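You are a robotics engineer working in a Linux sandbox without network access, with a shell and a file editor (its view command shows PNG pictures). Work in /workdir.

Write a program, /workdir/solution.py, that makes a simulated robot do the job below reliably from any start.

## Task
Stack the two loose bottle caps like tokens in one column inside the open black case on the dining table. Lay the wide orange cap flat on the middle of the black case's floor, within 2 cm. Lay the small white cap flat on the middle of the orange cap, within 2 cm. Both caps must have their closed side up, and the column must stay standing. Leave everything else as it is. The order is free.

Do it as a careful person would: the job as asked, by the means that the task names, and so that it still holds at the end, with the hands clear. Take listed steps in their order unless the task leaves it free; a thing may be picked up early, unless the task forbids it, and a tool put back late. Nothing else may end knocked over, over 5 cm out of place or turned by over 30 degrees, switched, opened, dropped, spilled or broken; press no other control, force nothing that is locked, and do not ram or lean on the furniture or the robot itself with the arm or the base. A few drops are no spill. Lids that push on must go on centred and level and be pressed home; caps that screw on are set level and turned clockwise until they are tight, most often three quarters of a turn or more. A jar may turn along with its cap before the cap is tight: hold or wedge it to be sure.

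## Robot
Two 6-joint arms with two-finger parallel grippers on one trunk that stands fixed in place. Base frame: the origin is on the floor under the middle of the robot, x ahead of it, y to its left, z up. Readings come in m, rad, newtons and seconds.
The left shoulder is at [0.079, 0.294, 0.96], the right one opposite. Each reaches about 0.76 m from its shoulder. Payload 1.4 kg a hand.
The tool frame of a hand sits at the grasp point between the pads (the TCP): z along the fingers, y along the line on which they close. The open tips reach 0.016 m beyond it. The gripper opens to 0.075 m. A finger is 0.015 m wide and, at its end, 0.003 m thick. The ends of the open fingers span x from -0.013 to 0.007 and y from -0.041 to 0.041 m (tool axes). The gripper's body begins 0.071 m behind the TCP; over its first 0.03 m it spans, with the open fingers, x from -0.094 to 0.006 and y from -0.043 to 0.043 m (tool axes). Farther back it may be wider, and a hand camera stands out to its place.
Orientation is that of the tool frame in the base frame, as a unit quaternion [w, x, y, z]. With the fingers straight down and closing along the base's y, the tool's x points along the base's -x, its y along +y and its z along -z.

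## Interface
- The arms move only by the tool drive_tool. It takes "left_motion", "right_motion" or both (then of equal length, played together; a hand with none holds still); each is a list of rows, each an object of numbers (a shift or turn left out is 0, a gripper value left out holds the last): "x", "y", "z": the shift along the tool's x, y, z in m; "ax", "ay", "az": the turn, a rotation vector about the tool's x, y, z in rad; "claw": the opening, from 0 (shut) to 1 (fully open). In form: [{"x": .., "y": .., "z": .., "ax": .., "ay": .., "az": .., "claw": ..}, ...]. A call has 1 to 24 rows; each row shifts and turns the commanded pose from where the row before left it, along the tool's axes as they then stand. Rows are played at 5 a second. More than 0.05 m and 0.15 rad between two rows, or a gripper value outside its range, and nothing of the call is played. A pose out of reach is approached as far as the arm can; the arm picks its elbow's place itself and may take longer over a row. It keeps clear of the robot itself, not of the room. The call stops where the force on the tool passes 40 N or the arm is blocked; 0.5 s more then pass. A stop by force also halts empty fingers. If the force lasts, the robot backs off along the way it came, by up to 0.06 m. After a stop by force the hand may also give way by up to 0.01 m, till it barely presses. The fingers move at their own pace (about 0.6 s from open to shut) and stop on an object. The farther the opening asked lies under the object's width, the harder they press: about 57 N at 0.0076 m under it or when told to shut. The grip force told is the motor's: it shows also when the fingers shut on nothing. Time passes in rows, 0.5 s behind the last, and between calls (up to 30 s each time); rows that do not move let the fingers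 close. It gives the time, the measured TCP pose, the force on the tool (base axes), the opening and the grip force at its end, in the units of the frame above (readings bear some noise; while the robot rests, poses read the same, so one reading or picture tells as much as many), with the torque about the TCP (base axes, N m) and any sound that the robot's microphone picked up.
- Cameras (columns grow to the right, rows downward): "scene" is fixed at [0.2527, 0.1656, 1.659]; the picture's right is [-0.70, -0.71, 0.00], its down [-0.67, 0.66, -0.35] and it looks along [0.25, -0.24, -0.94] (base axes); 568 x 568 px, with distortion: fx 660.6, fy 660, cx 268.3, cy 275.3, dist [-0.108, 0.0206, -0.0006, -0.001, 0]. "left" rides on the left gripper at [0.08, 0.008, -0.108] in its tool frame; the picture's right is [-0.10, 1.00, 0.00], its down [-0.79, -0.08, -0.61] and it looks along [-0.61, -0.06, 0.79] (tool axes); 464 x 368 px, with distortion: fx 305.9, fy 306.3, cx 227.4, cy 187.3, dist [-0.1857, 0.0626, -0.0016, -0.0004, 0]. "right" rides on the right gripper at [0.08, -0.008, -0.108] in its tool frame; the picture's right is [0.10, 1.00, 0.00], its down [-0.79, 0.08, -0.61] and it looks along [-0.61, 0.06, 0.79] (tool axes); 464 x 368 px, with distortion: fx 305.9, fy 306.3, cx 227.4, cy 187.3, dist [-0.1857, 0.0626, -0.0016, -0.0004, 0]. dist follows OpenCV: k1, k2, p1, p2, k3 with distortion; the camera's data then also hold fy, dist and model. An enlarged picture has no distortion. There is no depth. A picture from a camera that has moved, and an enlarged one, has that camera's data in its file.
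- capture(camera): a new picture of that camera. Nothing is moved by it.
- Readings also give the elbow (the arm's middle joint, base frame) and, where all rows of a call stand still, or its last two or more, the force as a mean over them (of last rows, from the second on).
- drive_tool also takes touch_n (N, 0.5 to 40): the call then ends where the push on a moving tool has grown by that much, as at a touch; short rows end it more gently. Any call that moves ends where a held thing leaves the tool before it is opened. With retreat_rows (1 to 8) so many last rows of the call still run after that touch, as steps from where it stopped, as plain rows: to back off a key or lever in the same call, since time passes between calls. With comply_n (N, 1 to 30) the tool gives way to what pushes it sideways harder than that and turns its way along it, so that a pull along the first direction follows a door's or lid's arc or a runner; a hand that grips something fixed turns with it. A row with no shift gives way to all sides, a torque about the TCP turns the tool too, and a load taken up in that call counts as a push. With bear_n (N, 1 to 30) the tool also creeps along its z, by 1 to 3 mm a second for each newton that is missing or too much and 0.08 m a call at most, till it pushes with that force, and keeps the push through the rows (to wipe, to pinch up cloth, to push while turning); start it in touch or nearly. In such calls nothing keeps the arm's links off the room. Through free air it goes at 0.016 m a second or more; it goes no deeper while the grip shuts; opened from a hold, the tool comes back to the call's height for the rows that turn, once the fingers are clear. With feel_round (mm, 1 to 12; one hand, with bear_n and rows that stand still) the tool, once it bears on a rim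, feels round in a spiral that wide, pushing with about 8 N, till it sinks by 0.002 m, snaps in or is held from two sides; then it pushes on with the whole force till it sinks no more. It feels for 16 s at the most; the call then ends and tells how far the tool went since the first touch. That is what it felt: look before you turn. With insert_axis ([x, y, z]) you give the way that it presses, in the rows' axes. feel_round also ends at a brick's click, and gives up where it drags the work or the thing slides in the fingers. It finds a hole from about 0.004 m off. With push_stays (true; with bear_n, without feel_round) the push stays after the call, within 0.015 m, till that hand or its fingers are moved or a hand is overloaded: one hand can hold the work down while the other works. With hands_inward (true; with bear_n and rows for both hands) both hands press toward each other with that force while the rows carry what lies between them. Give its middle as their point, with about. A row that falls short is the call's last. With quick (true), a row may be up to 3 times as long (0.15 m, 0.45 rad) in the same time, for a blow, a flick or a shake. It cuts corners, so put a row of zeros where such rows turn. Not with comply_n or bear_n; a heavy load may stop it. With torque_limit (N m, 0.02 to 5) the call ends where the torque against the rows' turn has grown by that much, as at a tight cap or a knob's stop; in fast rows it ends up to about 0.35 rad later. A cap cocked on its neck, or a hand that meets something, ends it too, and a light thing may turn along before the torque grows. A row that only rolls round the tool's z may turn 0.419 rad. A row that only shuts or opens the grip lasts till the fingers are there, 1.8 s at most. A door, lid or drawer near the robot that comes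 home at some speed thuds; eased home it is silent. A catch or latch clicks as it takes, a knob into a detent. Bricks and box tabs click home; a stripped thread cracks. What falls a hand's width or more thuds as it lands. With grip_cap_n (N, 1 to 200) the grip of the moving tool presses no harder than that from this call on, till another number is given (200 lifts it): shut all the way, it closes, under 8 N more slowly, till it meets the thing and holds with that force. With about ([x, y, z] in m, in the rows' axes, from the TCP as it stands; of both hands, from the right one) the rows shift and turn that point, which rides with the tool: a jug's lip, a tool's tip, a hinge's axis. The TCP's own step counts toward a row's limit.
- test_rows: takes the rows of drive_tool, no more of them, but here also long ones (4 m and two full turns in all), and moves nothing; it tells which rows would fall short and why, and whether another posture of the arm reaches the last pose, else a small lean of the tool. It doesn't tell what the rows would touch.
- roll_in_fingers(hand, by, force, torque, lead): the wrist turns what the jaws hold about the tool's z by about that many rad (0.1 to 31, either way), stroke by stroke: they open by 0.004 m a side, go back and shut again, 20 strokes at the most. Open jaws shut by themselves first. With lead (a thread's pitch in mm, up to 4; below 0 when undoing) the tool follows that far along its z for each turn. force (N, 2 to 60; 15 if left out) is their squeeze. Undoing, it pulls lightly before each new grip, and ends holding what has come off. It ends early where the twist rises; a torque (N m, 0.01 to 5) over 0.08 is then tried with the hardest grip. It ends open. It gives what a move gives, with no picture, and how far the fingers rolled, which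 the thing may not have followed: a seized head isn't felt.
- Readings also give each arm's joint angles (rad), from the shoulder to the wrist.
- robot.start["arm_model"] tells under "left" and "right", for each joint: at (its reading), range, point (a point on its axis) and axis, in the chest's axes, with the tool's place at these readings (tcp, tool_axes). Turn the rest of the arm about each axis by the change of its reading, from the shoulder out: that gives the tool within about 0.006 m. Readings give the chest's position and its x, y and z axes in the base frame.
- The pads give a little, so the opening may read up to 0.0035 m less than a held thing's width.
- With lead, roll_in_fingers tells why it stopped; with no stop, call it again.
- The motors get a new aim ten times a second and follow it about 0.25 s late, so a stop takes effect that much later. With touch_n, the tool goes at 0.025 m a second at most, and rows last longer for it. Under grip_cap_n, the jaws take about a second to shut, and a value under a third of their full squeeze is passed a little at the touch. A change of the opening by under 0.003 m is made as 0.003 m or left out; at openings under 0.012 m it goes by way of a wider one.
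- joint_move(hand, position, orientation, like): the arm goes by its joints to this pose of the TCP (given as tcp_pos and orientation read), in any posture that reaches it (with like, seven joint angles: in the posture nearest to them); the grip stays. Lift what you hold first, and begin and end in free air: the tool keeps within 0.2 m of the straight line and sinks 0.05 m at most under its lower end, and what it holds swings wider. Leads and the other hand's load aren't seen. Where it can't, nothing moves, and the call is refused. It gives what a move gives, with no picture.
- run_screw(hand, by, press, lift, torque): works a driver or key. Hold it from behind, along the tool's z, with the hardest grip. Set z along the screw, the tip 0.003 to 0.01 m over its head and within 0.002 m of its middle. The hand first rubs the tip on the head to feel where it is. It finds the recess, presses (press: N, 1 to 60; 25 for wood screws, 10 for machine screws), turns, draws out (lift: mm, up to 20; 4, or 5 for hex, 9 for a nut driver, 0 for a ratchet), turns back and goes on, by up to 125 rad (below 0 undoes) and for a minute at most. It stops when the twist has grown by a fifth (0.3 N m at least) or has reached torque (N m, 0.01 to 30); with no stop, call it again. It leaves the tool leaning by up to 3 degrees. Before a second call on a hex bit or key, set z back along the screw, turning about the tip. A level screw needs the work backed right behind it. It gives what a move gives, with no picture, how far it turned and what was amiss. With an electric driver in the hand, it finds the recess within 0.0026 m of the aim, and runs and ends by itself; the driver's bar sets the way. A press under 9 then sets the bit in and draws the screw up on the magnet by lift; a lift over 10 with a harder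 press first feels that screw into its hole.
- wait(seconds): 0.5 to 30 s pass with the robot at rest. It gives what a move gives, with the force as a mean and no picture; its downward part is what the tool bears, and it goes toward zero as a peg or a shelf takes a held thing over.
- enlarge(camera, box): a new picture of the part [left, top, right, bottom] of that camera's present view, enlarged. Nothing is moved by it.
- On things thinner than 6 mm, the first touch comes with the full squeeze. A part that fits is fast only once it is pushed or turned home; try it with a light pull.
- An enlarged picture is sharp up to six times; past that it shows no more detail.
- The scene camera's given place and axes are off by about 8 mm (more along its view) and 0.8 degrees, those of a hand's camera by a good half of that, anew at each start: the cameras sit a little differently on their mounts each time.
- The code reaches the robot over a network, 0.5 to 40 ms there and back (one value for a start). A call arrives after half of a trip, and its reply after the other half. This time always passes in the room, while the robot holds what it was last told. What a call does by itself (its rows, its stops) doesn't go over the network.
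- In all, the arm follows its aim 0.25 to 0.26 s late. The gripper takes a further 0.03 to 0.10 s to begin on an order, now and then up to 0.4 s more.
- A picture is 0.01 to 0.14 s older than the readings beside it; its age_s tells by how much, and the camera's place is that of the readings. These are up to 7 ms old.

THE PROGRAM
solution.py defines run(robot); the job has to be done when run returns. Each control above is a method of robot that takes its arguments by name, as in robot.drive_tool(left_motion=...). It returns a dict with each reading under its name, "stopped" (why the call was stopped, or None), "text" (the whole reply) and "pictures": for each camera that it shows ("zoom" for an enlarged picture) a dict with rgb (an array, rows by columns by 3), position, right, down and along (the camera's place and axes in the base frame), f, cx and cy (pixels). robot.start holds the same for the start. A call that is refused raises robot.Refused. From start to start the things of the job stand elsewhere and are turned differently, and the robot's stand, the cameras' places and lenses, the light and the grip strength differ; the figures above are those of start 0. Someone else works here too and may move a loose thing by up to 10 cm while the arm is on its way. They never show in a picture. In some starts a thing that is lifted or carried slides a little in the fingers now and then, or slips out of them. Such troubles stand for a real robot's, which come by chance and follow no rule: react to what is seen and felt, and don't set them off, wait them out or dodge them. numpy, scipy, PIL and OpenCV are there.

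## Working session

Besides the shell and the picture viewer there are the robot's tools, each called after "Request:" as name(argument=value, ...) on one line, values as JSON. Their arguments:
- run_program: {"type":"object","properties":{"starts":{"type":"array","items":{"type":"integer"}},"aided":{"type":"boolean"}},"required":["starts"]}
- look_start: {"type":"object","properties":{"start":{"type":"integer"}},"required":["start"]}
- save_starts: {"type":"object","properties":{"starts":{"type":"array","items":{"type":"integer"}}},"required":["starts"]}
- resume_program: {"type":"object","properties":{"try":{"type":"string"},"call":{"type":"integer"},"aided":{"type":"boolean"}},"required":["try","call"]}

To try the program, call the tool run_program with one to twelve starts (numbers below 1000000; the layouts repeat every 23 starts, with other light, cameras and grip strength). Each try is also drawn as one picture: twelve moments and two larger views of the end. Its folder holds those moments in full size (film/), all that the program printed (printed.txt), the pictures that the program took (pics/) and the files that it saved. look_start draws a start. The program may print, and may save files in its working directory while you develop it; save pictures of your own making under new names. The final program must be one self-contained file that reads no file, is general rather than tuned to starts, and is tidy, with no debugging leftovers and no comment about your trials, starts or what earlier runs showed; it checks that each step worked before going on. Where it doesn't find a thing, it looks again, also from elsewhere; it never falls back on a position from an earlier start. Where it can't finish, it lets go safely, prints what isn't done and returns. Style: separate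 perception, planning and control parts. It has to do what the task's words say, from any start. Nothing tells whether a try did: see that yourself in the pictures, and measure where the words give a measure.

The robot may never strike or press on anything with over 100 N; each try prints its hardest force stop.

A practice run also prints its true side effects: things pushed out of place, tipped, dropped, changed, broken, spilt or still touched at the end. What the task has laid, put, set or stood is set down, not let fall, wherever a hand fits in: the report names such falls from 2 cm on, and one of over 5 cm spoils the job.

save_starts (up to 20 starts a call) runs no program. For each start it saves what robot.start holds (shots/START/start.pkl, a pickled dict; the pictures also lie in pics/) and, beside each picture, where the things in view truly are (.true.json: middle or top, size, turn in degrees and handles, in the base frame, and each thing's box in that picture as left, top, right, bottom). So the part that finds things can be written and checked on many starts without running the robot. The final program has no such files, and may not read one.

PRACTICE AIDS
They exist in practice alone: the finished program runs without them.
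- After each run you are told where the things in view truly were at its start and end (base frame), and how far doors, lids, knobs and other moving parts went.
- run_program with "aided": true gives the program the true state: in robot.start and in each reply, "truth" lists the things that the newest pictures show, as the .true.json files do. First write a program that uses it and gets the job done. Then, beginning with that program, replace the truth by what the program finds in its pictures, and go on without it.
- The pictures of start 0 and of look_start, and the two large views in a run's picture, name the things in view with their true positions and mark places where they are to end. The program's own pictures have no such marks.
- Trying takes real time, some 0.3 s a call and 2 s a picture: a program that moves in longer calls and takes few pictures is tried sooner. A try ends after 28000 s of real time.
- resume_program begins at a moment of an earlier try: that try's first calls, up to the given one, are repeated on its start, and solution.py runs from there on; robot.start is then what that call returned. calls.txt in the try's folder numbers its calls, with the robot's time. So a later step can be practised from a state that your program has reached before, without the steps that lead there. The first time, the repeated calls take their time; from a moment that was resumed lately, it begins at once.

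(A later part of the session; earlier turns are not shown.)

```bash
cd /workdir && ls && wc -l src/*.py && cat src/a_head.py src/b_see.py
```

```text
dev
pics
runs
shots
solution.py
src
start0
  125 src/a_head.py
  320 src/b_see.py
   64 src/c_table.py
  105 src/d_survey.py
  274 src/e_plan.py
  339 src/f_ctl.py
   78 src/g_job.py
 1305 total
"""Stack two bottle caps, closed side up, in the middle of an open black case.

The scene camera tells roughly where things are.  Each hand then steers by its
own camera, in which its fingers, the cap and the target are measured together,
so that the errors of the arm's readings drop out.  After every transfer the
table is surveyed anew, and the next step follows from what is seen.

Parts: geometry, perception, planning, control, job.  Units: m, rad, N.
"""
from dataclasses import dataclass

import cv2
import numpy as np
from scipy.spatial.transform import Rotation

# =============================================================================
# Geometry
# =============================================================================

UP = np.array([0.0, 0.0, 1.0])
TABLE_Z = 0.76
CASE_FLOOR = 0.004          # the case's floor above its underside
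FULL_GAP = 0.075            # the gripper's widest opening
PINCH = np.array([-0.001, 0.0, 0.010])      # the point of the tool that goes on a cap's axis
PINCH_HEIGHT = 0.0135                       # ... this far above the cap's lower edge


def turn(vector):
    """The rotation matrix of a rotation vector."""
    return cv2.Rodrigues(np.asarray(vector, float))[0]


def turn_vector(matrix):
    return Rotation.from_matrix(matrix).as_rotvec()


def turn_between(start, end):
    """The shortest rotation vector that takes one unit vector to another."""
    axis = np.cross(start, end)
    sine = np.linalg.norm(axis)
    return axis * np.arctan2(sine, start @ end) / sine if sine > 1e-9 else np.zeros(3)


def level(heading):
    """The level unit vector of a heading."""
    return np.array([np.cos(heading), np.sin(heading), 0.0])


def at_height(point, z):
    return np.array([point[0], point[1], z])


def level_distance(a, b):
    return float(np.hypot(a[0] - b[0], a[1] - b[1]))


@dataclass(frozen=True, eq=False)
class Pose:
    """A frame: its origin, and its axes as the columns of a matrix."""
    origin: np.ndarray
    axes: np.ndarray

    def outward(self, points):
        """From this frame's coordinates to those around it."""
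        return np.asarray(points) @ self.axes.T + self.origin

    def inward(self, points):
        return (np.asarray(points) - self.origin) @ self.axes

    def carrying(self, other):
        """A pose given in this frame, in the coordinates around it."""
        return Pose(self.outward(other.origin), self.axes @ other.axes)

    def seeing(self, other):
        """A pose given in the coordinates around this frame, in this frame."""
        return Pose(self.inward(other.origin), self.axes.T @ other.axes)

    def shifted(self, shift):
        return Pose(self.origin + shift, self.axes)

    def turned(self, vector, about=None):
        about = self.origin if about is None else about
        rotation = turn(vector)
        return Pose(about + rotation @ (self.origin - about), rotation @ self.axes)

    @property
    def tilt(self):
        """The angle between the frame's z and the vertical."""
        return float(np.arccos(np.clip(self.axes[2, 2], -1.0, 1.0)))


def upright(point, yaw=0.0):
    return Pose(np.asarray(point, float), turn(UP * yaw))


@dataclass(frozen=True, eq=False)
class Shape:
    """A convex prism; its frame sits in the middle of its underside."""
    name: str
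    footprint: np.ndarray
    height: float

    @property
    def corners(self):
        return np.vstack([np.c_[self.footprint, np.full(len(self.footprint), z)]
                          for z in (0.0, self.height)])

    @property
    def radius(self):
        return float(np.linalg.norm(self.footprint, axis=1).max())


def disc(name, diameter, height):
    angles = np.linspace(0, 2 * np.pi, 40, endpoint=False)
    return Shape(name, diameter / 2 * np.c_[np.cos(angles), np.sin(angles)], height)


def box(name, length, width, height):
    signs = np.array([[1, 1], [-1, 1], [-1, -1], [1, -1]])
    return Shape(name, signs * [length / 2, width / 2], height)


ORANGE = disc("orange cap", 0.045, 0.020)
WHITE = disc("white cap", 0.029, 0.018)
CASE = box("black case", 0.152, 0.122, 0.0375)


# =============================================================================
# Perception
# =============================================================================

class Picture:
    """A camera's picture, with the maps between space and pixels."""

    def __init__(self, data, shrink=1):
        self.rgb = cv2.resize(np.asarray(data["rgb"], np.float32), None, fx=1 / shrink, fy=1 / shrink,
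                              interpolation=cv2.INTER_AREA)
        axes = np.column_stack([data["right"], data["down"], data["along"]])
        self.pose = Pose(np.array(data["position"], float), Rotation.from_matrix(axes).as_matrix())
        self.focal = np.array([data["f"], data.get("fy", data["f"])]) / shrink
        self.centre = (np.array([data["cx"], data["cy"]]) + 0.5) / shrink - 0.5
        self.dist = np.array(data.get("dist", np.zeros(5)), float)
        self.size = np.array(self.rgb.shape[1::-1])
        self.hidden = np.zeros(self.rgb.shape[:2], np.uint8)
        self.logs = np.log(cv2.GaussianBlur(self.rgb, (0, 0), 0.8) + 15.0)
        self.usual_brightness = np.median(self.logs.mean(axis=-1))

    def project(self, points):
        local = self.pose.inward(np.atleast_2d(points))
        x, y = (local[:, :2] / np.maximum(local[:, 2:], 0.01)).T
        k1, k2, p1, p2, k3 = self.dist
        r2 = x * x + y * y
        radial = 1 + r2 * (k1 + r2 * (k2 + r2 * k3))
        bent = np.c_[x * radial + 2 * p1 * x * y + p2 * (r2 + 2 * x * x),
                     y * radial + p1 * (r2 + 2 * y * y) + 2 * p2 * x * y]
        return bent * self.focal + self.centre

    def on_plane(self, pixels, z):
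        """Where the pixels' rays meet a level plane; NaN where they do not."""
        bent = (np.atleast_2d(pixels) - self.centre) / self.focal
        flat = cv2.undistortPoints(bent[:, None], np.eye(3), self.dist)[:, 0]
        rays = np.c_[flat, np.ones(len(flat))] @ self.pose.axes.T
        fall = np.where(rays[:, 2] < -0.02, rays[:, 2], np.nan)
        return self.pose.origin + rays * ((z - self.pose.origin[2]) / fall)[:, None]

    def scale(self, point):
        """Pixels per metre at a point."""
        return self.focal[0] / max(self.pose.inward(point)[2], 0.01)

    def shows(self, pixels):
        """Which pixels lie in the picture and are not hidden."""
        inside = np.all((pixels > 3) & (pixels < self.size - 4), axis=1)
        column, row = np.clip(np.rint(pixels), 0, self.size - 1).astype(int).T
        return inside & (self.hidden[row, column] == 0)

    def hide(self, corners, margin):
        """Marks what a convex body covers, so that no edges are taken from there."""
        hull = cv2.convexHull(np.clip(self.project(corners), -3000, 3000).astype(np.int32))
        cv2.fillConvexPoly(self.hidden, hull, 1)
        cv2.polylines(self.hidden, [hull], True, 1, 2 * margin)


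def sample(image, pixels):
    """An image's values at an (n, m, 2) array of pixels."""
    pixels = np.ascontiguousarray(pixels, np.float32)
    return cv2.remap(image, pixels, None, cv2.INTER_LINEAR, borderMode=cv2.BORDER_REPLICATE)


# ---- Colour cues: higher on the thing than around it, whatever the light ----

def orange_cue(logs):
    return logs[..., 0] - logs[..., 2]


def white_cue(logs):
    return 0.5 * (logs[..., 1] - 2.5 * (logs[..., 0] - logs[..., 1]))


def black_cue(logs):
    top = logs.max(axis=-1)
    return -0.7 * (top + 1.5 * (top - logs.min(axis=-1)))


CUES = {ORANGE: orange_cue, WHITE: white_cue, CASE: black_cue}
CUE_STEP = 0.05             # a cue's fall per pixel at a clear edge
COLOUR_STEP = 6.0           # ... and the colour's change, in grey levels


# ---- Fitting outlines to edges ----

@dataclass(frozen=True, eq=False)
class Sighting:
    pose: Pose
    visible: float          # the share of the outline that is in view
    on_edges: float         # the share of that part that lies on edges
    support: float          # ... on edges with the thing's colour on their inner side

    @property
    def merit(self):
        return self.support * self.visible ** 0.25


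def spread_along(ring, lengths, count):
    """Evenly spread points on a polyline, and the line's direction at each."""
    ends = np.cumsum(lengths)
    marks = (np.arange(count) + 0.5) / count * ends[-1]
    piece = np.searchsorted(ends, marks)
    steps = np.diff(ring, axis=0)[piece]
    left = (ends[piece] - marks) / lengths[piece]
    return ring[piece + 1] - steps * left[:, None], steps


def silhouette(picture, shape):
    """A function that gives a shape's outline, in the shape's frame, for a pose."""
    corners, count = shape.corners, 120 if shape is CASE else 72

    def outline(pose):
        local = picture.pose.inward(pose.outward(corners))
        flat = local[:, :2] / np.maximum(local[:, 2:], 0.01)
        hull = cv2.convexHull(flat.astype(np.float32), returnPoints=False).ravel()
        hull = np.r_[hull, hull[0]]
        return spread_along(corners[hull], np.linalg.norm(np.diff(flat[hull], axis=0), axis=1), count)
    return outline


def traced(picture, pose, points, steps):
    """An outline's pixels and outward normals."""
    pixels = picture.project(pose.outward(points))
    along = picture.project(pose.outward(points + 0.01 * steps)) - pixels
    along /= np.linalg.norm(along, axis=1, keepdims=True) + 1e-12
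    return pixels, np.c_[along[:, 1], -along[:, 0]]


def profiles(image, pixels, normals, reach):
    """The image across the outline, in half pixels from inside to outside."""
    offsets = np.arange(-2 * reach, 2 * reach + 1) / 2
    lines = pixels[:, None] + offsets[None, :, None] * normals[:, None]
    sideways = (normals[:, ::-1] * [1, -1])[:, None]
    return offsets, sum(sample(image, lines + side * sideways) for side in (-1, 0, 1)) / 3


def steepest_fall(offsets, values, reach):
    """For each profile, where it falls most steeply near its middle, and by how much a pixel."""
    fall = (values[:, :-4] - values[:, 4:]) / 2
    offsets = offsets[2:-2]
    nearness = np.where(np.abs(offsets) <= reach, np.exp(-0.5 * (offsets / reach) ** 2), 0.0)
    rows = np.arange(len(fall))
    best = np.clip(np.argmax(fall * nearness, axis=1), 2, len(offsets) - 3)
    best += np.argmax([fall[rows, best + step] for step in (-1, 0, 1)], axis=0) - 1
    before, peak, after = (fall[rows, best + step] for step in (-1, 0, 1))
    between = np.clip((after - before) / np.maximum(2 * (2 * peak - before - after), 1e-9), -1, 1)
    return offsets[best] + between / 2, peak


def cue_edges(cue_image, pixels, normals, reach):
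    offsets, values = profiles(cue_image, pixels, normals, reach + 2)
    shift, fall = steepest_fall(offsets, values, reach)
    return shift, np.clip(fall / CUE_STEP, 0, 1)


def colour_edges(picture, pixels, normals):
    """Finds edges finely, by the colours that meet at each point."""
    offsets, colours = profiles(picture.rgb, pixels, normals, 4)
    contrast = colours[:, :4].mean(axis=1) - colours[:, -4:].mean(axis=1)
    size = np.linalg.norm(contrast, axis=1, keepdims=True)
    shift, fall = steepest_fall(offsets, np.einsum("nmc,nc->nm", colours, contrast / (size + 1e-6)), 2)
    return shift, np.clip(fall / COLOUR_STEP, 0, 1)


def judged(picture, cue_image, outline, pose):
    """How well an outline agrees with the picture."""
    pixels, normals = traced(picture, pose, *outline(pose))
    shift, weight = colour_edges(picture, pixels, normals)
    cue = profiles(cue_image, pixels, normals, 4)[1]
    drop = cue[:, 2:7].mean(axis=1) - cue[:, -3:].mean(axis=1)
    shown = picture.shows(pixels)
    on_edge, count = shown & (np.abs(shift) < 1.3) & (weight > 0.35), max(shown.sum(), 1)
    return Sighting(pose, shown.mean(), on_edge.sum() / count, np.sum(on_edge & (drop > CUE_STEP)) / count)


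def fit_outline(picture, cue_image, outline, start, prior, doubt, reaches=(7, 5)):
    """Moves a pose till its outline lies on the picture's edges.

    doubt holds how far the pose may lie from the prior: along the prior's axes and about them.
    """
    pose, doubt, axes = start, np.asarray(doubt, float), prior.axes
    for reach in (*reaches, 4, 3, 2, 0, 0):
        points, steps = outline(pose)
        pixels, normals = traced(picture, pose, points, steps)
        shift, weight = (cue_edges(cue_image, pixels, normals, reach) if reach
                         else colour_edges(picture, pixels, normals))
        weight = weight * picture.shows(pixels)
        places = pose.outward(points)
        motions = [*axes.T, *(np.cross(axis, places - pose.origin) for axis in axes.T)]
        slopes = np.column_stack([np.sum((picture.project(places + 1e-5 * motion) - pixels) * normals, axis=1)
                                  for motion in motions]) / 1e-5
        astray = np.r_[prior.inward(pose.origin), turn_vector(axes.T @ pose.axes)]
        change = np.zeros(6)
        for _ in range(4):
            trust = weight / (1 + ((shift - slopes @ change) / max(0.4 * reach, 0.6)) ** 2) ** 2
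            change = np.linalg.solve(slopes.T @ (slopes * trust[:, None]) + np.diag(doubt ** -2),
                                     slopes.T @ (trust * shift) - astray / doubt ** 2)
        pose = pose.turned(axes @ change[3:]).shifted(axes @ change[:3])
    return judged(picture, cue_image, outline, pose)


def best_shifts(picture, cue_image, outline, poses, reach, count):
    """Slides each pose's outline over the picture and returns the best placed poses."""
    smooth = cv2.GaussianBlur(cue_image, (0, 0), 1.3)
    slope = np.dstack([cv2.Sobel(smooth, cv2.CV_32F, *order) / 8 for order in ((1, 0), (0, 1))])
    slope[picture.hidden > 0] = 0
    pad = 2 * reach + 1
    slope = np.pad(slope, ((pad, pad), (pad, pad), (0, 0)))
    found = []
    for pose in poses:
        pixels, normals = traced(picture, pose, *outline(pose))
        score = np.zeros((reach + 1, reach + 1), np.float32)
        for (column, row), normal in zip(np.rint(pixels).astype(int) + pad - reach, normals):
            if 0 <= column < slope.shape[1] - pad and 0 <= row < slope.shape[0] - pad:
                window = slope[row:row + pad:2, column:column + pad:2]
                score += np.clip(window @ (-normal / CUE_STEP).astype(np.float32), -1, 1)
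        row, column = np.unravel_index(np.argmax(score), score.shape)
        camera = picture.pose
        right, down = (2 * np.array([column, row]) - reach) / picture.scale(pose.origin)
        found.append((score[row, column], pose.shifted(camera.axes @ [right, down, 0.0])))
    return [pose for _, pose in sorted(found, key=lambda entry: -entry[0])[:count]]


def share_in_view(picture, shape, pose):
    return picture.shows(picture.project(pose.outward(silhouette(picture, shape)(pose)[0]))).mean()


def nearer_and_farther(picture, pose, depth, count):
    ray = pose.origin - picture.pose.origin
    return [pose.shifted(ray / np.linalg.norm(ray) * step) for step in np.linspace(-depth, depth, count)]


def locate(picture, shape, expected, spread, tilt):
    """Finds a shape that lies within about spread (m) and tilt (rad) of its expected pose."""
    cue_image, outline = CUES[shape](picture.logs), silhouette(picture, shape)
    swings = (-0.07, 0.0, 0.07) if shape is CASE else (0.0,)
    doubt = [spread] * 3 + [tilt, tilt, 0.06 if shape is CASE else 1e-4]
    reach = int(np.clip(2.5 * spread * picture.scale(expected.origin), 8, 90))
    poses = [pose for swing in swings
             for pose in nearer_and_farther(picture, expected.turned(UP * swing), 1.5 * spread, 5)]
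    reaches = (14, 10, 7, 5) if shape is CASE else (7, 5)
    return max((fit_outline(picture, cue_image, outline, start, expected, doubt, reaches)
                for start in best_shifts(picture, cue_image, outline, poses, reach, 4)),
               key=lambda fit: fit.merit)


def locate_held(picture, cap, expected):
    """Finds a cap that may have slid between the fingers; its y axis is the line on which they close."""
    cue_image, outline = CUES[cap](picture.logs), silhouette(picture, cap)
    fits = [judged(picture, cue_image, outline, expected)]
    if fits[0].on_edges < 0.85:
        doubt = [0.0015, 0.0005, 0.003, 0.01, 0.05, 1e-4]
        pinch = expected.outward(UP * PINCH_HEIGHT)
        starts = [expected.shifted(expected.axes[:, 2] * up).turned(expected.axes[:, 1] * pitch, pinch)
                  for up in np.arange(-0.012, 0.007, 0.003) for pitch in (0.0, -0.2, 0.2)]
        fits += [fit for fit in (fit_outline(picture, cue_image, outline, start, start, doubt, (5,))
                                 for start in starts) if fit.on_edges > 0.7]

    def worth(fit):
        change = expected.seeing(fit.pose)
        return fit.on_edges - 25 * np.linalg.norm(change.origin) - 0.6 * change.tilt
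    return max(fits, key=worth)


def search(picture, shape, z, within, tilt):
    """Looks for a shape that stands at a height, wherever within(place) holds; the best come first."""
    cue_image, outline = CUES[shape](picture.logs), silhouette(picture, shape)
    tile, yaws = (80, np.arange(24) * np.pi / 24) if shape is CASE else (40, [0.0])
    tiles = np.mgrid[tile // 2:picture.size[0]:tile, tile // 2:picture.size[1]:tile].reshape(2, -1).T
    poses = [upright(at_height(place, z), yaw)
             for place in picture.on_plane(tiles, z + shape.height / 2) if within(place) for yaw in yaws]
    doubt = [0.015] * 3 + [tilt, tilt, 0.1 if shape is CASE else 1e-4]
    fits = [fit_outline(picture, cue_image, outline, start, start, doubt)
            for start in best_shifts(picture, cue_image, outline, poses, tile // 2 + 2, 10)]
    return sorted(fits, key=lambda fit: -fit.merit)


# ---- The fingers as the hand's camera sees them ----

# One finger in the tool's frame, with y counted from its pad.
FINGER_OUTLINE = np.array([[-0.0197, 0.0005, 0.0005], [-0.0062, 0.0, 0.0155], [0.0047, 0.0, 0.0160],
                           [0.0045, 0.0027, 0.0168], [0.0053, 0.0073, -0.0107], [0.0056, 0.0125, -0.0230]])
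FINGER_BODY = np.array([[0.005, 0.0, 0.017], [-0.007, 0.0, 0.017], [0.005, 0.003, 0.017],
                        [0.006, 0.021, -0.044], [0.006, 0.026, -0.065], [0.006, 0.024, -0.085],
                        [0.006, 0.0, -0.085], [-0.09, 0.0, -0.075]])


def finger(points, side, gap):
    return (points + [0.0, gap / 2, 0.0]) * [1, side, 1]


def find_fingers(picture, shut_picture, tool, gap):
    """Where the tool truly is, going by the fingertips that leave the picture's sides on shutting."""
    lengths = np.linalg.norm(np.diff(FINGER_OUTLINE, axis=0), axis=1) * [0.6, 1, 3, 1, 0.6]
    halves = [spread_along(finger(FINGER_OUTLINE, side, gap)[::-side], lengths[::-side], 36) for side in (-1, 1)]
    points, steps = (np.vstack(parts) for parts in zip(*halves))

    def outline(_):
        return points, -steps
    change = picture.logs - shut_picture.logs
    change = np.linalg.norm(change - np.median(change), axis=-1)
    cue_image = cv2.GaussianBlur(np.minimum(change, 0.4), (0, 0), 0.7)
    starts = best_shifts(picture, cue_image, outline, nearer_and_farther(picture, tool, 0.012, 9), 24, 2)
    doubt = [0.01] * 3 + [0.006] * 3
    return max((fit_outline(picture, cue_image, outline, start, tool, doubt) for start in starts),
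               key=lambda fit: fit.support)


def hide_fingers(picture, tool, gap):
    for side in (-1, 1):
        picture.hide(tool.outward(finger(FINGER_BODY, side, gap)), 3)


def hide_near_walls(picture, case):
    """Marks the case's walls that stand between the camera and its inside."""
    camera = case.inward(picture.pose.origin)
    for first, second in ((0, 1), (1, 2), (2, 3), (3, 0)):
        outward = (CASE.footprint[first] + CASE.footprint[second]) / 2
        if camera[:2] @ outward > outward @ outward:
            picture.hide(case.outward(CASE.corners[[first, second, first + 4, second + 4]]), 4)
```

```bash
cd /workdir && cat src/c_table.py src/d_survey.py
```

```text
# ---- What else lies on the table ----

def bare_table(picture):
    """Marks the pixels that show the table itself: its red-brown, and the gloss that fades into it."""
    logs = cv2.GaussianBlur(picture.logs, (0, 0), 1.0)
    redness = logs[..., 0] - logs[..., 1]
    reddish = redness > np.percentile(redness, [15, 85]).mean()
    slope = np.hypot(*(cv2.Sobel(logs, cv2.CV_32F, *order) / 8 for order in ((1, 0), (0, 1))))
    smooth = slope.max(axis=-1) < 0.03
    patches = cv2.connectedComponents(smooth.astype(np.uint8), connectivity=4)[1]
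    share = np.bincount(patches.ravel(), reddish.ravel()) / np.maximum(np.bincount(patches.ravel()), 1)
    return reddish | (smooth & (share[patches] > 0.6))


def round_kernel(radius):
    return cv2.getStructuringElement(cv2.MORPH_ELLIPSE, (2 * radius + 1,) * 2)


class TableMap:
    """A grid over the table: how much bare room there is round each cell, and how high things may stand."""
    CELL = 0.004
    CELLS = np.moveaxis(np.mgrid[0.0:1.0:CELL, -0.8:0.8:CELL], 0, -1)

    def __init__(self, picture):
        shape = self.CELLS.shape[:2]
        pixels = picture.project(np.c_[self.CELLS.reshape(-1, 2), np.full(np.prod(shape), TABLE_Z + 0.005)])
        bare = sample(bare_table(picture).astype(np.float32), pixels.reshape(*shape, 2)) > 0.5
        bare &= picture.shows(pixels).reshape(shape)
        bare = cv2.morphologyEx(bare.astype(np.uint8), cv2.MORPH_CLOSE, round_kernel(1))
        bare = cv2.morphologyEx(bare, cv2.MORPH_OPEN, round_kernel(3))
        _, pieces, stats, _ = cv2.connectedComponentsWithStats(bare)
        top = np.zeros(shape, np.uint8)
        if len(stats) > 1:
            largest = pieces == 1 + np.argmax(stats[1:, cv2.CC_STAT_AREA])
            cv2.fillConvexPoly(top, cv2.convexHull(cv2.findNonZero(largest.astype(np.uint8))), 1)
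        self.room = cv2.distanceTransform(bare & top, cv2.DIST_L2, 5) * self.CELL
        self.covered = cv2.erode(top, round_kernel(3)) & (1 - bare)

    def index(self, points):
        cells = np.rint((np.asarray(points)[..., :2] - self.CELLS[0, 0]) / self.CELL).astype(int)
        return tuple(np.moveaxis(np.clip(cells, 0, np.array(self.room.shape) - 1), -1, 0))

    def heights(self, places, but_for):
        """How high things stand on each cell, leaving out some of the known ones.

        Unknown things count as higher the wider they are.
        """
        covered, known = self.covered.copy(), np.zeros(self.room.shape, np.float32)
        for shape, pose in places.items():
            ring = np.column_stack(self.index(pose.outward(shape.corners[:len(shape.footprint)]))[::-1])
            cv2.fillConvexPoly(covered, ring, 0)
            cv2.polylines(covered, [ring], True, 0, 9)
            if shape not in but_for:
                cv2.polylines(known, [ring], True, pose.origin[2] + shape.height - TABLE_Z)
        width = cv2.distanceTransform(covered, cv2.DIST_L2, 5) * self.CELL
        return np.maximum(known, np.clip(3 * width - 0.008, 0.016, 0.1) * covered)

    def free_spots(self, room):
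        """Places on the table with that much bare room round them."""
        step = round(0.04 / self.CELL)
        cells = self.CELLS[::step, ::step][self.room[::step, ::step] > room]
        return [at_height(cell, TABLE_Z) for cell in cells]


# ---- Telling where the things of the job are ----

def has_colour(picture, shape, pose):
    """Whether enough of the inside of an outline has the thing's colour; a part may be covered."""
    ring = picture.project(pose.outward(silhouette(picture, shape)(pose)[0]))
    middle = ring.mean(axis=0)
    red, green, blue = sample(picture.logs, [middle + (ring - middle) * size for size in (0.5, 0.7, 0.85)]).T
    brightness = (red + green + blue) / 3 - picture.usual_brightness
    if shape is ORANGE:
        return np.mean((red - green > 0.4) & (red - blue > 0.65)) > 0.2
    if shape is WHITE:
        return np.mean((abs(red - green) < 0.2) & (abs(red - blue) < 0.35) & (brightness > 0.2)) > 0.4
    return np.mean(brightness < -0.3) > 0.5


def shows_closed_side(picture, cap, pose):
    """A closed top is evenly coloured; the hollow side is not."""
    rings = np.vstack([np.c_[cap.footprint * size, np.full(len(cap.footprint), cap.height)]
                       for size in (0.1, 0.3, 0.5, 0.7)])
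    brightness = sample(picture.logs, picture.project(pose.outward(rings))[None]).mean(axis=-1)
    return np.ptp(np.percentile(brightness, [5, 95])) < 0.15


def candidates(picture, shape, tilt):
    """The distinct places in a picture at which the shape may stand, the likeliest first."""
    found = []
    for fit in search(picture, shape, TABLE_Z, within_reach, tilt):
        if (fit.merit > 0.45 and within_reach(fit.pose.origin) and has_colour(picture, shape, fit.pose)
                and all(level_distance(fit.pose.origin, other.pose.origin) > 0.02 for other in found)):
            found.append(fit)
    return found


def within_reach(place):
    return place[0] > 0.1 and np.hypot(place[0], abs(place[1]) - 0.3) < 0.88


def standing_on(z, camera, shape, pose):
    """A seen pose, slid along the camera's ray till it stands upright at a height."""
    ray = pose.outward(UP * shape.height / 2) - camera
    middle = camera + ray * (z + shape.height / 2 - camera[2]) / ray[2]
    return upright(at_height(middle, z), np.arctan2(pose.axes[1, 0], pose.axes[0, 0]))


def in_case(case, point):
    return bool(np.all(np.abs(case.inward(point)[:2]) < CASE.footprint[0]))


def settled(seen, camera):
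    """Stands each seen thing on what is under it: the table, the case's floor or the orange cap."""
    places = {}
    for shape in filter(seen.__contains__, (CASE, ORANGE, WHITE)):
        pose = standing_on(TABLE_Z, camera, shape, seen[shape])
        if CASE in places and in_case(places[CASE], pose.origin):
            pose = standing_on(TABLE_Z + CASE_FLOOR, camera, shape, pose)
        if ORANGE in places:
            on_top = standing_on(places[ORANGE].origin[2] + ORANGE.height, camera, shape, pose)
            if level_distance(on_top.origin, places[ORANGE].origin) < ORANGE.radius:
                pose = on_top
        places[shape] = pose
    return places


def close_up(robot, picture, shape, pose):
    """An enlarged scene picture of a thing."""
    half = np.clip(1.8 * shape.radius * picture.scale(pose.origin), 48, picture.size.min() / 2)
    middle = np.clip(picture.project(pose.origin)[0], half, picture.size - half)
    reply = robot.enlarge(camera="scene", box=[int(edge) for edge in np.r_[middle - half, middle + half]])
    enlarged = Picture(reply["pictures"]["zoom"], shrink=2)
    enlarged.usual_brightness = picture.usual_brightness
    return enlarged


def survey_from_above(robot, picture, shapes):
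    """The things that a scene picture shows, each confirmed in an enlarged picture."""
    seen = {}
    for shape in shapes:
        best = 0.6
        for guess in candidates(picture, shape, 1e-4)[:3]:
            enlarged = close_up(robot, picture, shape, guess.pose)
            covered = shape is ORANGE and WHITE in seen and level_distance(guess.pose.origin, seen[WHITE].origin) < 0.04
            if covered:
                enlarged.hide(seen[WHITE].outward(WHITE.corners), 2)
            fit = locate(enlarged, shape, guess.pose, 0.008, 1e-4)
            trace("zoom", shape, enlarged, fit)
            if fit.merit > best and (shape is CASE or covered or shows_closed_side(enlarged, shape, fit.pose)):
                seen[shape], best = fit.pose, fit.merit
            if best > 0.85:
                break
    return settled(seen, picture.pose.origin)


def survey_by_hand(picture, known):
    """The things that a hand's picture shows, lined up with those whose places are known."""
    seen = {}
    for shape in (CASE, ORANGE, WHITE):
        fits = [fit for fit in candidates(picture, shape, 0.04) if fit.merit > 0.7]
        if fits:
            seen[shape] = fits[0].pose
    places = settled(seen, picture.pose.origin)
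    shifts = [at_height(known[shape].origin - places[shape].origin, 0.0) for shape in places if shape in known]
    shift = min((shift for shift in shifts if np.linalg.norm(shift) < 0.08), key=np.linalg.norm, default=0.0)
    return {shape: pose.shifted(shift) for shape, pose in places.items()}
```

```bash
cd /workdir && cat src/e_plan.py
```

```text
# =============================================================================
# Planning
# =============================================================================

class Setback(Exception):
    """A step did not work out; the job goes on from a new look at the table."""


# ---- The arm's kinematics ----

MOVING_JOINTS = [0, 1, 3, 4, 5, 6]
ELBOW = 2
ELBOW_FOR_GOALS = 0.72      # the straightest elbow for a pose that is to be reached
ELBOW_FOR_AIMS = 0.6        # ... and for a command, which also has to make up for sag
FARTHEST_INWARD = 1.13      # a shoulder that turns farther brings the arm against the trunk


def bounded_step(slopes, error, least, most):
    """The joint steps that make up for errors best, with joints that would pass a bound held at it."""
    step, free = np.zeros(least.shape), np.ones(least.shape, bool)
    damping = (1e-5 + np.sum(error ** 2, axis=1))[:, None, None] * np.eye(6)
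    for _ in range(3):
        acting = slopes * free[..., None]
        rest = error - np.einsum("nj,njk->nk", step, slopes)
        step += np.linalg.solve(acting @ acting.swapaxes(1, 2) + damping, acting @ rest[..., None])[..., 0]
        free &= (step >= least) & (step <= most)
        step = np.clip(step, least, most)
    return step


class ArmModel:
    """Forward and inverse kinematics, for many poses at once."""

    def __init__(self, model, chest):
        self.zero, self.limits, points, axes = (np.array(model[key], float)[MOVING_JOINTS]
                                                for key in ("at", "range", "point", "axis"))
        self.points, self.axes = points + chest, axes / np.linalg.norm(axes, axis=1, keepdims=True)
        self.tool = Pose(model["tcp"] + chest, Rotation.from_matrix(np.transpose(model["tool_axes"])).as_matrix())
        self.base = at_height(self.points[0], 0.0)

    def chain(self, joints):
        """The tool's places and axes, and each joint's pivots and hinges."""
        axes, shift, pivots, hinges = np.eye(3)[None], np.zeros((len(joints), 3)), [], []
        for point, axis, angles in zip(self.points, self.axes, (joints - self.zero).T):
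            pivots.append(axes @ point + shift)
            axes = axes @ Rotation.from_rotvec(np.outer(angles, axis)).as_matrix()
            hinges.append(axes @ axis)
            shift = pivots[-1] - axes @ point
        return axes @ self.tool.origin + shift, axes @ self.tool.axes, np.stack(pivots, 1), np.stack(hinges, 1)

    def forward(self, joints):
        origins, axes = self.chain(np.atleast_2d(joints))[:2]
        return [Pose(*frame) for frame in zip(origins, axes)]

    def bounds(self, elbow):
        spare = 0.02 if elbow == ELBOW_FOR_AIMS else 0.06
        low, high = self.limits[:, 0] + spare, self.limits[:, 1] - spare
        low[ELBOW] = elbow
        return low, high

    def inverse(self, poses, elbow=ELBOW_FOR_GOALS):
        """Joint angles for poses, and by what distance and angle they miss them.

        At the edge of its reach the arm rather tilts the tool than falls short.
        """
        origins, axes = np.array([pose.origin for pose in poses]), np.array([pose.axes for pose in poses])
        low, high = self.bounds(elbow)
        joints = np.tile([0.0, 0.8, 1.3, 0.6, np.pi / 2, 0.0], (len(poses), 1))
        joints[:, 0] = self.bearing(origins.T) * self.axes[0, 2]
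        for lever in [0.2] * 10 + [0.04] * 12:
            tips, frames, pivots, hinges = self.chain(joints)
            slopes = np.concatenate([np.cross(hinges, tips[:, None] - pivots), lever * hinges], axis=2)
            error = np.c_[origins - tips, lever * turn_vector(axes @ frames.swapaxes(1, 2))]
            joints = joints + bounded_step(slopes, error, low - joints, high - joints)
        tips, frames = self.chain(joints)[:2]
        twist = turn_vector(axes @ frames.swapaxes(1, 2))
        return joints, np.linalg.norm(origins - tips, axis=1), np.linalg.norm(twist, axis=1)

    def bearing(self, point):
        return np.arctan2(point[1] - self.base[1], point[0] - self.base[0])

    def arc(self, start, end, shares):
        """Poses between two others, on a way that swings round the shoulder."""
        first, last = self.bearing(start.origin), self.bearing(end.origin)
        start, end = start.turned(-UP * first, self.base), end.turned(-UP * last, self.base)
        twist = turn_vector(end.axes @ start.axes.T)
        return [start.turned(twist * share).shifted((end.origin - start.origin) * share)
                .turned(UP * (first + (last - first) * share), self.base) for share in shares]


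# ---- How the hand stands at a cap ----
# A site is the frame of a cap where it is taken or put, with x along the hand's heading.

HOVER = np.array([-0.010, 0.0, 0.042])
LOOK_OUT = np.array([-0.050, 0.0, 0.125])
BEFORE_CASE = np.array([-0.050, 0.0, 0.0])
CARRY_HEIGHT = 0.06         # of a carried cap's lower edge over the table
CAMERA = np.array([0.08, 0.0, -0.108])
MOST_LEAN = np.radians(50)  # beyond this the hand's camera comes down on the table


def leaning(lean):
    """The tool's axes with its fingers leaning forward from straight down."""
    return turn([0.0, np.pi - lean, 0.0])


def pinching(lean):
    """The tool in the frame of the cap that it pinches."""
    return Pose(UP * PINCH_HEIGHT - leaning(lean) @ PINCH, leaning(lean))


def looking_out(lean):
    return Pose(LOOK_OUT, leaning(min(lean, np.radians(27))))


def underside(gap):
    """Points on the lowest parts of the hand, in the tool's frame."""
    edge = np.array([[-0.007, 0.002, 0.016], [0.005, 0.002, 0.016], [0.005, 0.005, 0.004], [0.005, 0.007, -0.008],
                     [0.006, 0.012, -0.020], [0.006, 0.016, -0.032], [0.006, 0.021, -0.044], [0.006, 0.026, -0.065]])
    fingers = [finger(edge * [1, outer, 1], side, gap) for side in (-1, 1) for outer in (0, 1)]
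    body = [[x, y, -0.071] for x in (0.006, -0.044, -0.094) for y in (-0.043, 0.0, 0.043)]
    camera = CAMERA + [[x, y, z] for x in (-0.012, 0.012) for y in (-0.02, 0.0, 0.02) for z in (-0.012, 0.012)]
    return np.vstack([*fingers, body, camera])


@dataclass(frozen=True, eq=False)
class Stance:
    site: Pose
    gap: float
    cost: float


@dataclass(frozen=True, eq=False)
class Transfer:
    """One arm's carrying a cap; onto is the thing that it is put on, or None for the bare table."""
    cap: Shape
    onto: Shape
    side: str
    lean: float
    take: Stance
    put: Stance
    height: float
    cost: float


def excess(value, free, unit):
    return (np.maximum(value - free, 0.0) / unit) ** 2


class Planner:
    """Chooses the arm, its lean and its headings for moving one cap."""
    LEANS = np.radians(np.arange(16, 47, 3))
    SWERVES = np.radians(np.arange(-75, 76, 15))
    DETOUR_COST = 8.0

    def __init__(self, models, table, places, cap, failures):
        self.models, self.table, self.places, self.cap, self.failures = models, table, places, cap, failures
        self.obstacles = {}
        for onto in (None, ORANGE):
            heights = table.heights(places, (cap, onto))
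            self.obstacles[onto] = [cv2.dilate(heights, round_kernel(cells)) for cells in (1, 3, 5)]

    def crowding(self, points, under):
        """How far the hand's low parts would come into things, or near to them."""
        cells, heights = self.table.index(points), points[:, 2] - TABLE_Z
        return sum(weight * np.clip((grown[cells] + 0.008 - heights) * (grown[cells] > 0), 0, 0.02).max()
                   for weight, grown in zip((1200, 250, 80), self.obstacles[under]))

    def stances(self, side, point, taking):
        """For each lean the best stance at a point, or None."""
        model = self.models[side]
        sites = [upright(point, model.bearing(point) + swerve) for swerve in self.SWERVES]
        high = UP * (TABLE_Z + CARRY_HEIGHT - point[2])
        ways = [[site.carrying(pose) for pose in (pinching(lean), pinching(lean).shifted(high),
                                                  looking_out(lean) if taking else
                                                  pinching(lean).shifted(high + BEFORE_CASE))]
                for lean in self.LEANS for site in sites]
        joints, miss, twist = model.inverse([pose for way in ways for pose in way])
        cameras = np.array([pose.outward(CAMERA) for pose in model.forward(joints)])
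        fits = ((miss < 0.003) & (joints[:, 0] < FARTHEST_INWARD) & (cameras[:, 0] > 0.15)
                & (np.linalg.norm((cameras - model.base)[:, :2], axis=1) > 0.14)).reshape(-1, 3).all(axis=1)
        twist = twist.reshape(-1, 3)
        fits &= (twist[:, 0] < np.radians(2 if taking else 8)) & (twist[:, 1:].max(axis=1) < np.radians(14))
        strain = excess(-joints[::3, ELBOW], -1.05, 0.2) + excess(twist[:, 0], 0.0, np.radians(3))
        gaps = ((0.03, 0.0), (0.014, 3.0)) if taking else ((0.014, 0.0),)
        under = ORANGE if point[2] > TABLE_Z + ORANGE.height / 2 else None
        best = [None] * len(self.LEANS)
        for index in np.flatnonzero(fits):
            row, column = divmod(index, len(sites))
            site = sites[column]
            cost = strain[index] + 1.5 * self.SWERVES[column] ** 2 + self.bad_memory(side, site)
            for spare, penalty in gaps:
                gap = min(2 * self.cap.radius + spare, FULL_GAP)
                total = cost + penalty + self.crowding(ways[index][0].outward(underside(gap)), under)
                if best[row] is None or total < best[row].cost:
                    best[row] = Stance(site, gap, total)
        return best

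    def bad_memory(self, side, site):
        """The cost of trying again much as in an attempt that failed."""
        return sum(3.0 * np.exp(-(np.linalg.norm(turn_vector(site.axes.T @ tried.axes)) / 0.3) ** 2) + 1.5
                   for used, tried in self.failures
                   if used == side and level_distance(site.origin, tried.origin) < 0.015)

    def carry_height(self, start, end):
        way = self.table.index(np.linspace(start, end, 40))
        return TABLE_Z + max(CARRY_HEIGHT, self.obstacles[None][-1][way].max() + 0.015)

    def direct(self, start, end, onto):
        """The best transfer by one arm, or None."""
        options = []
        for side in self.models:
            for lean, take, put in zip(self.LEANS, self.stances(side, start, True), self.stances(side, end, False)):
                if take and put:
                    cost = (take.cost + put.cost + excess(lean, np.radians(34), np.radians(6))
                            + excess(-lean, -np.radians(26), np.radians(8)))
                    options.append(Transfer(self.cap, onto, side, lean, take, put, self.carry_height(start, end), cost))
        return min(options, key=lambda transfer: transfer.cost, default=None)

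    def spots(self, near):
        """Bare places on the table, the nearest first."""
        spots = [spot for spot in self.table.free_spots(0.055)
                 if all(level_distance(spot, pose.origin) > shape.radius + 0.05 for shape, pose in self.places.items())]
        return sorted(spots, key=lambda spot: level_distance(spot, near))

    def via_table(self, start, end, onto):
        """The first leg of the best way that sets the cap down on the table once, and that way's cost."""
        middle = np.mean([model.base for model in self.models.values()], axis=0) + [0.36, 0.0, 0.0]
        options = []
        for spot in self.spots((start + middle) / 2)[:10]:
            first = self.direct(start, spot, None)
            second = first and self.direct(spot, end, onto)
            if second:
                options.append((first, first.cost + second.cost + self.DETOUR_COST))
        return min(options, key=lambda option: option[1], default=(None, np.inf))

    def transfer(self, onto, aside=False):
        """The next transfer on the cap's way onto a thing; aside asks for a stop on the table first."""
        start = self.places[self.cap].origin
        end = self.places[onto].origin + UP * seat_height(onto)
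        best = None if aside else self.direct(start, end, onto)
        if best is None or best.cost > self.DETOUR_COST:
            detour, cost = self.via_table(start, end, onto)
            if best is None or cost < best.cost:
                best = detour
        if best is None:
            raise Setback(f"no arm can bring the {self.cap.name} to the {onto.name}")
        return best


def seat_height(shape):
    """How far above a thing's underside a cap comes to lie on it."""
    return CASE_FLOOR if shape is CASE else shape.height


# ---- What is still to do ----

def offset(places, upper, lower):
    """How far a cap lies from the middle of the thing that it belongs on; infinite if it is not on it."""
    if upper not in places or lower not in places:
        return np.inf
    resting = abs(places[upper].origin[2] - places[lower].origin[2] - seat_height(lower)) < 0.001
    return level_distance(places[upper].origin, places[lower].origin) if resting else np.inf


def next_move(places):
    """The cap to move, what it belongs on and whether it has to go aside first; None when all is done."""
    stacked = np.isfinite(offset(places, WHITE, ORANGE))
    if offset(places, ORANGE, CASE) > (0.016 if stacked else 0.012):
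        in_the_way = stacked or (WHITE in places and level_distance(places[WHITE].origin, places[CASE].origin) < 0.05)
        return (WHITE, CASE, True) if in_the_way else (ORANGE, CASE, False)
    return (WHITE, ORANGE, False) if offset(places, WHITE, ORANGE) > 0.012 else None
```

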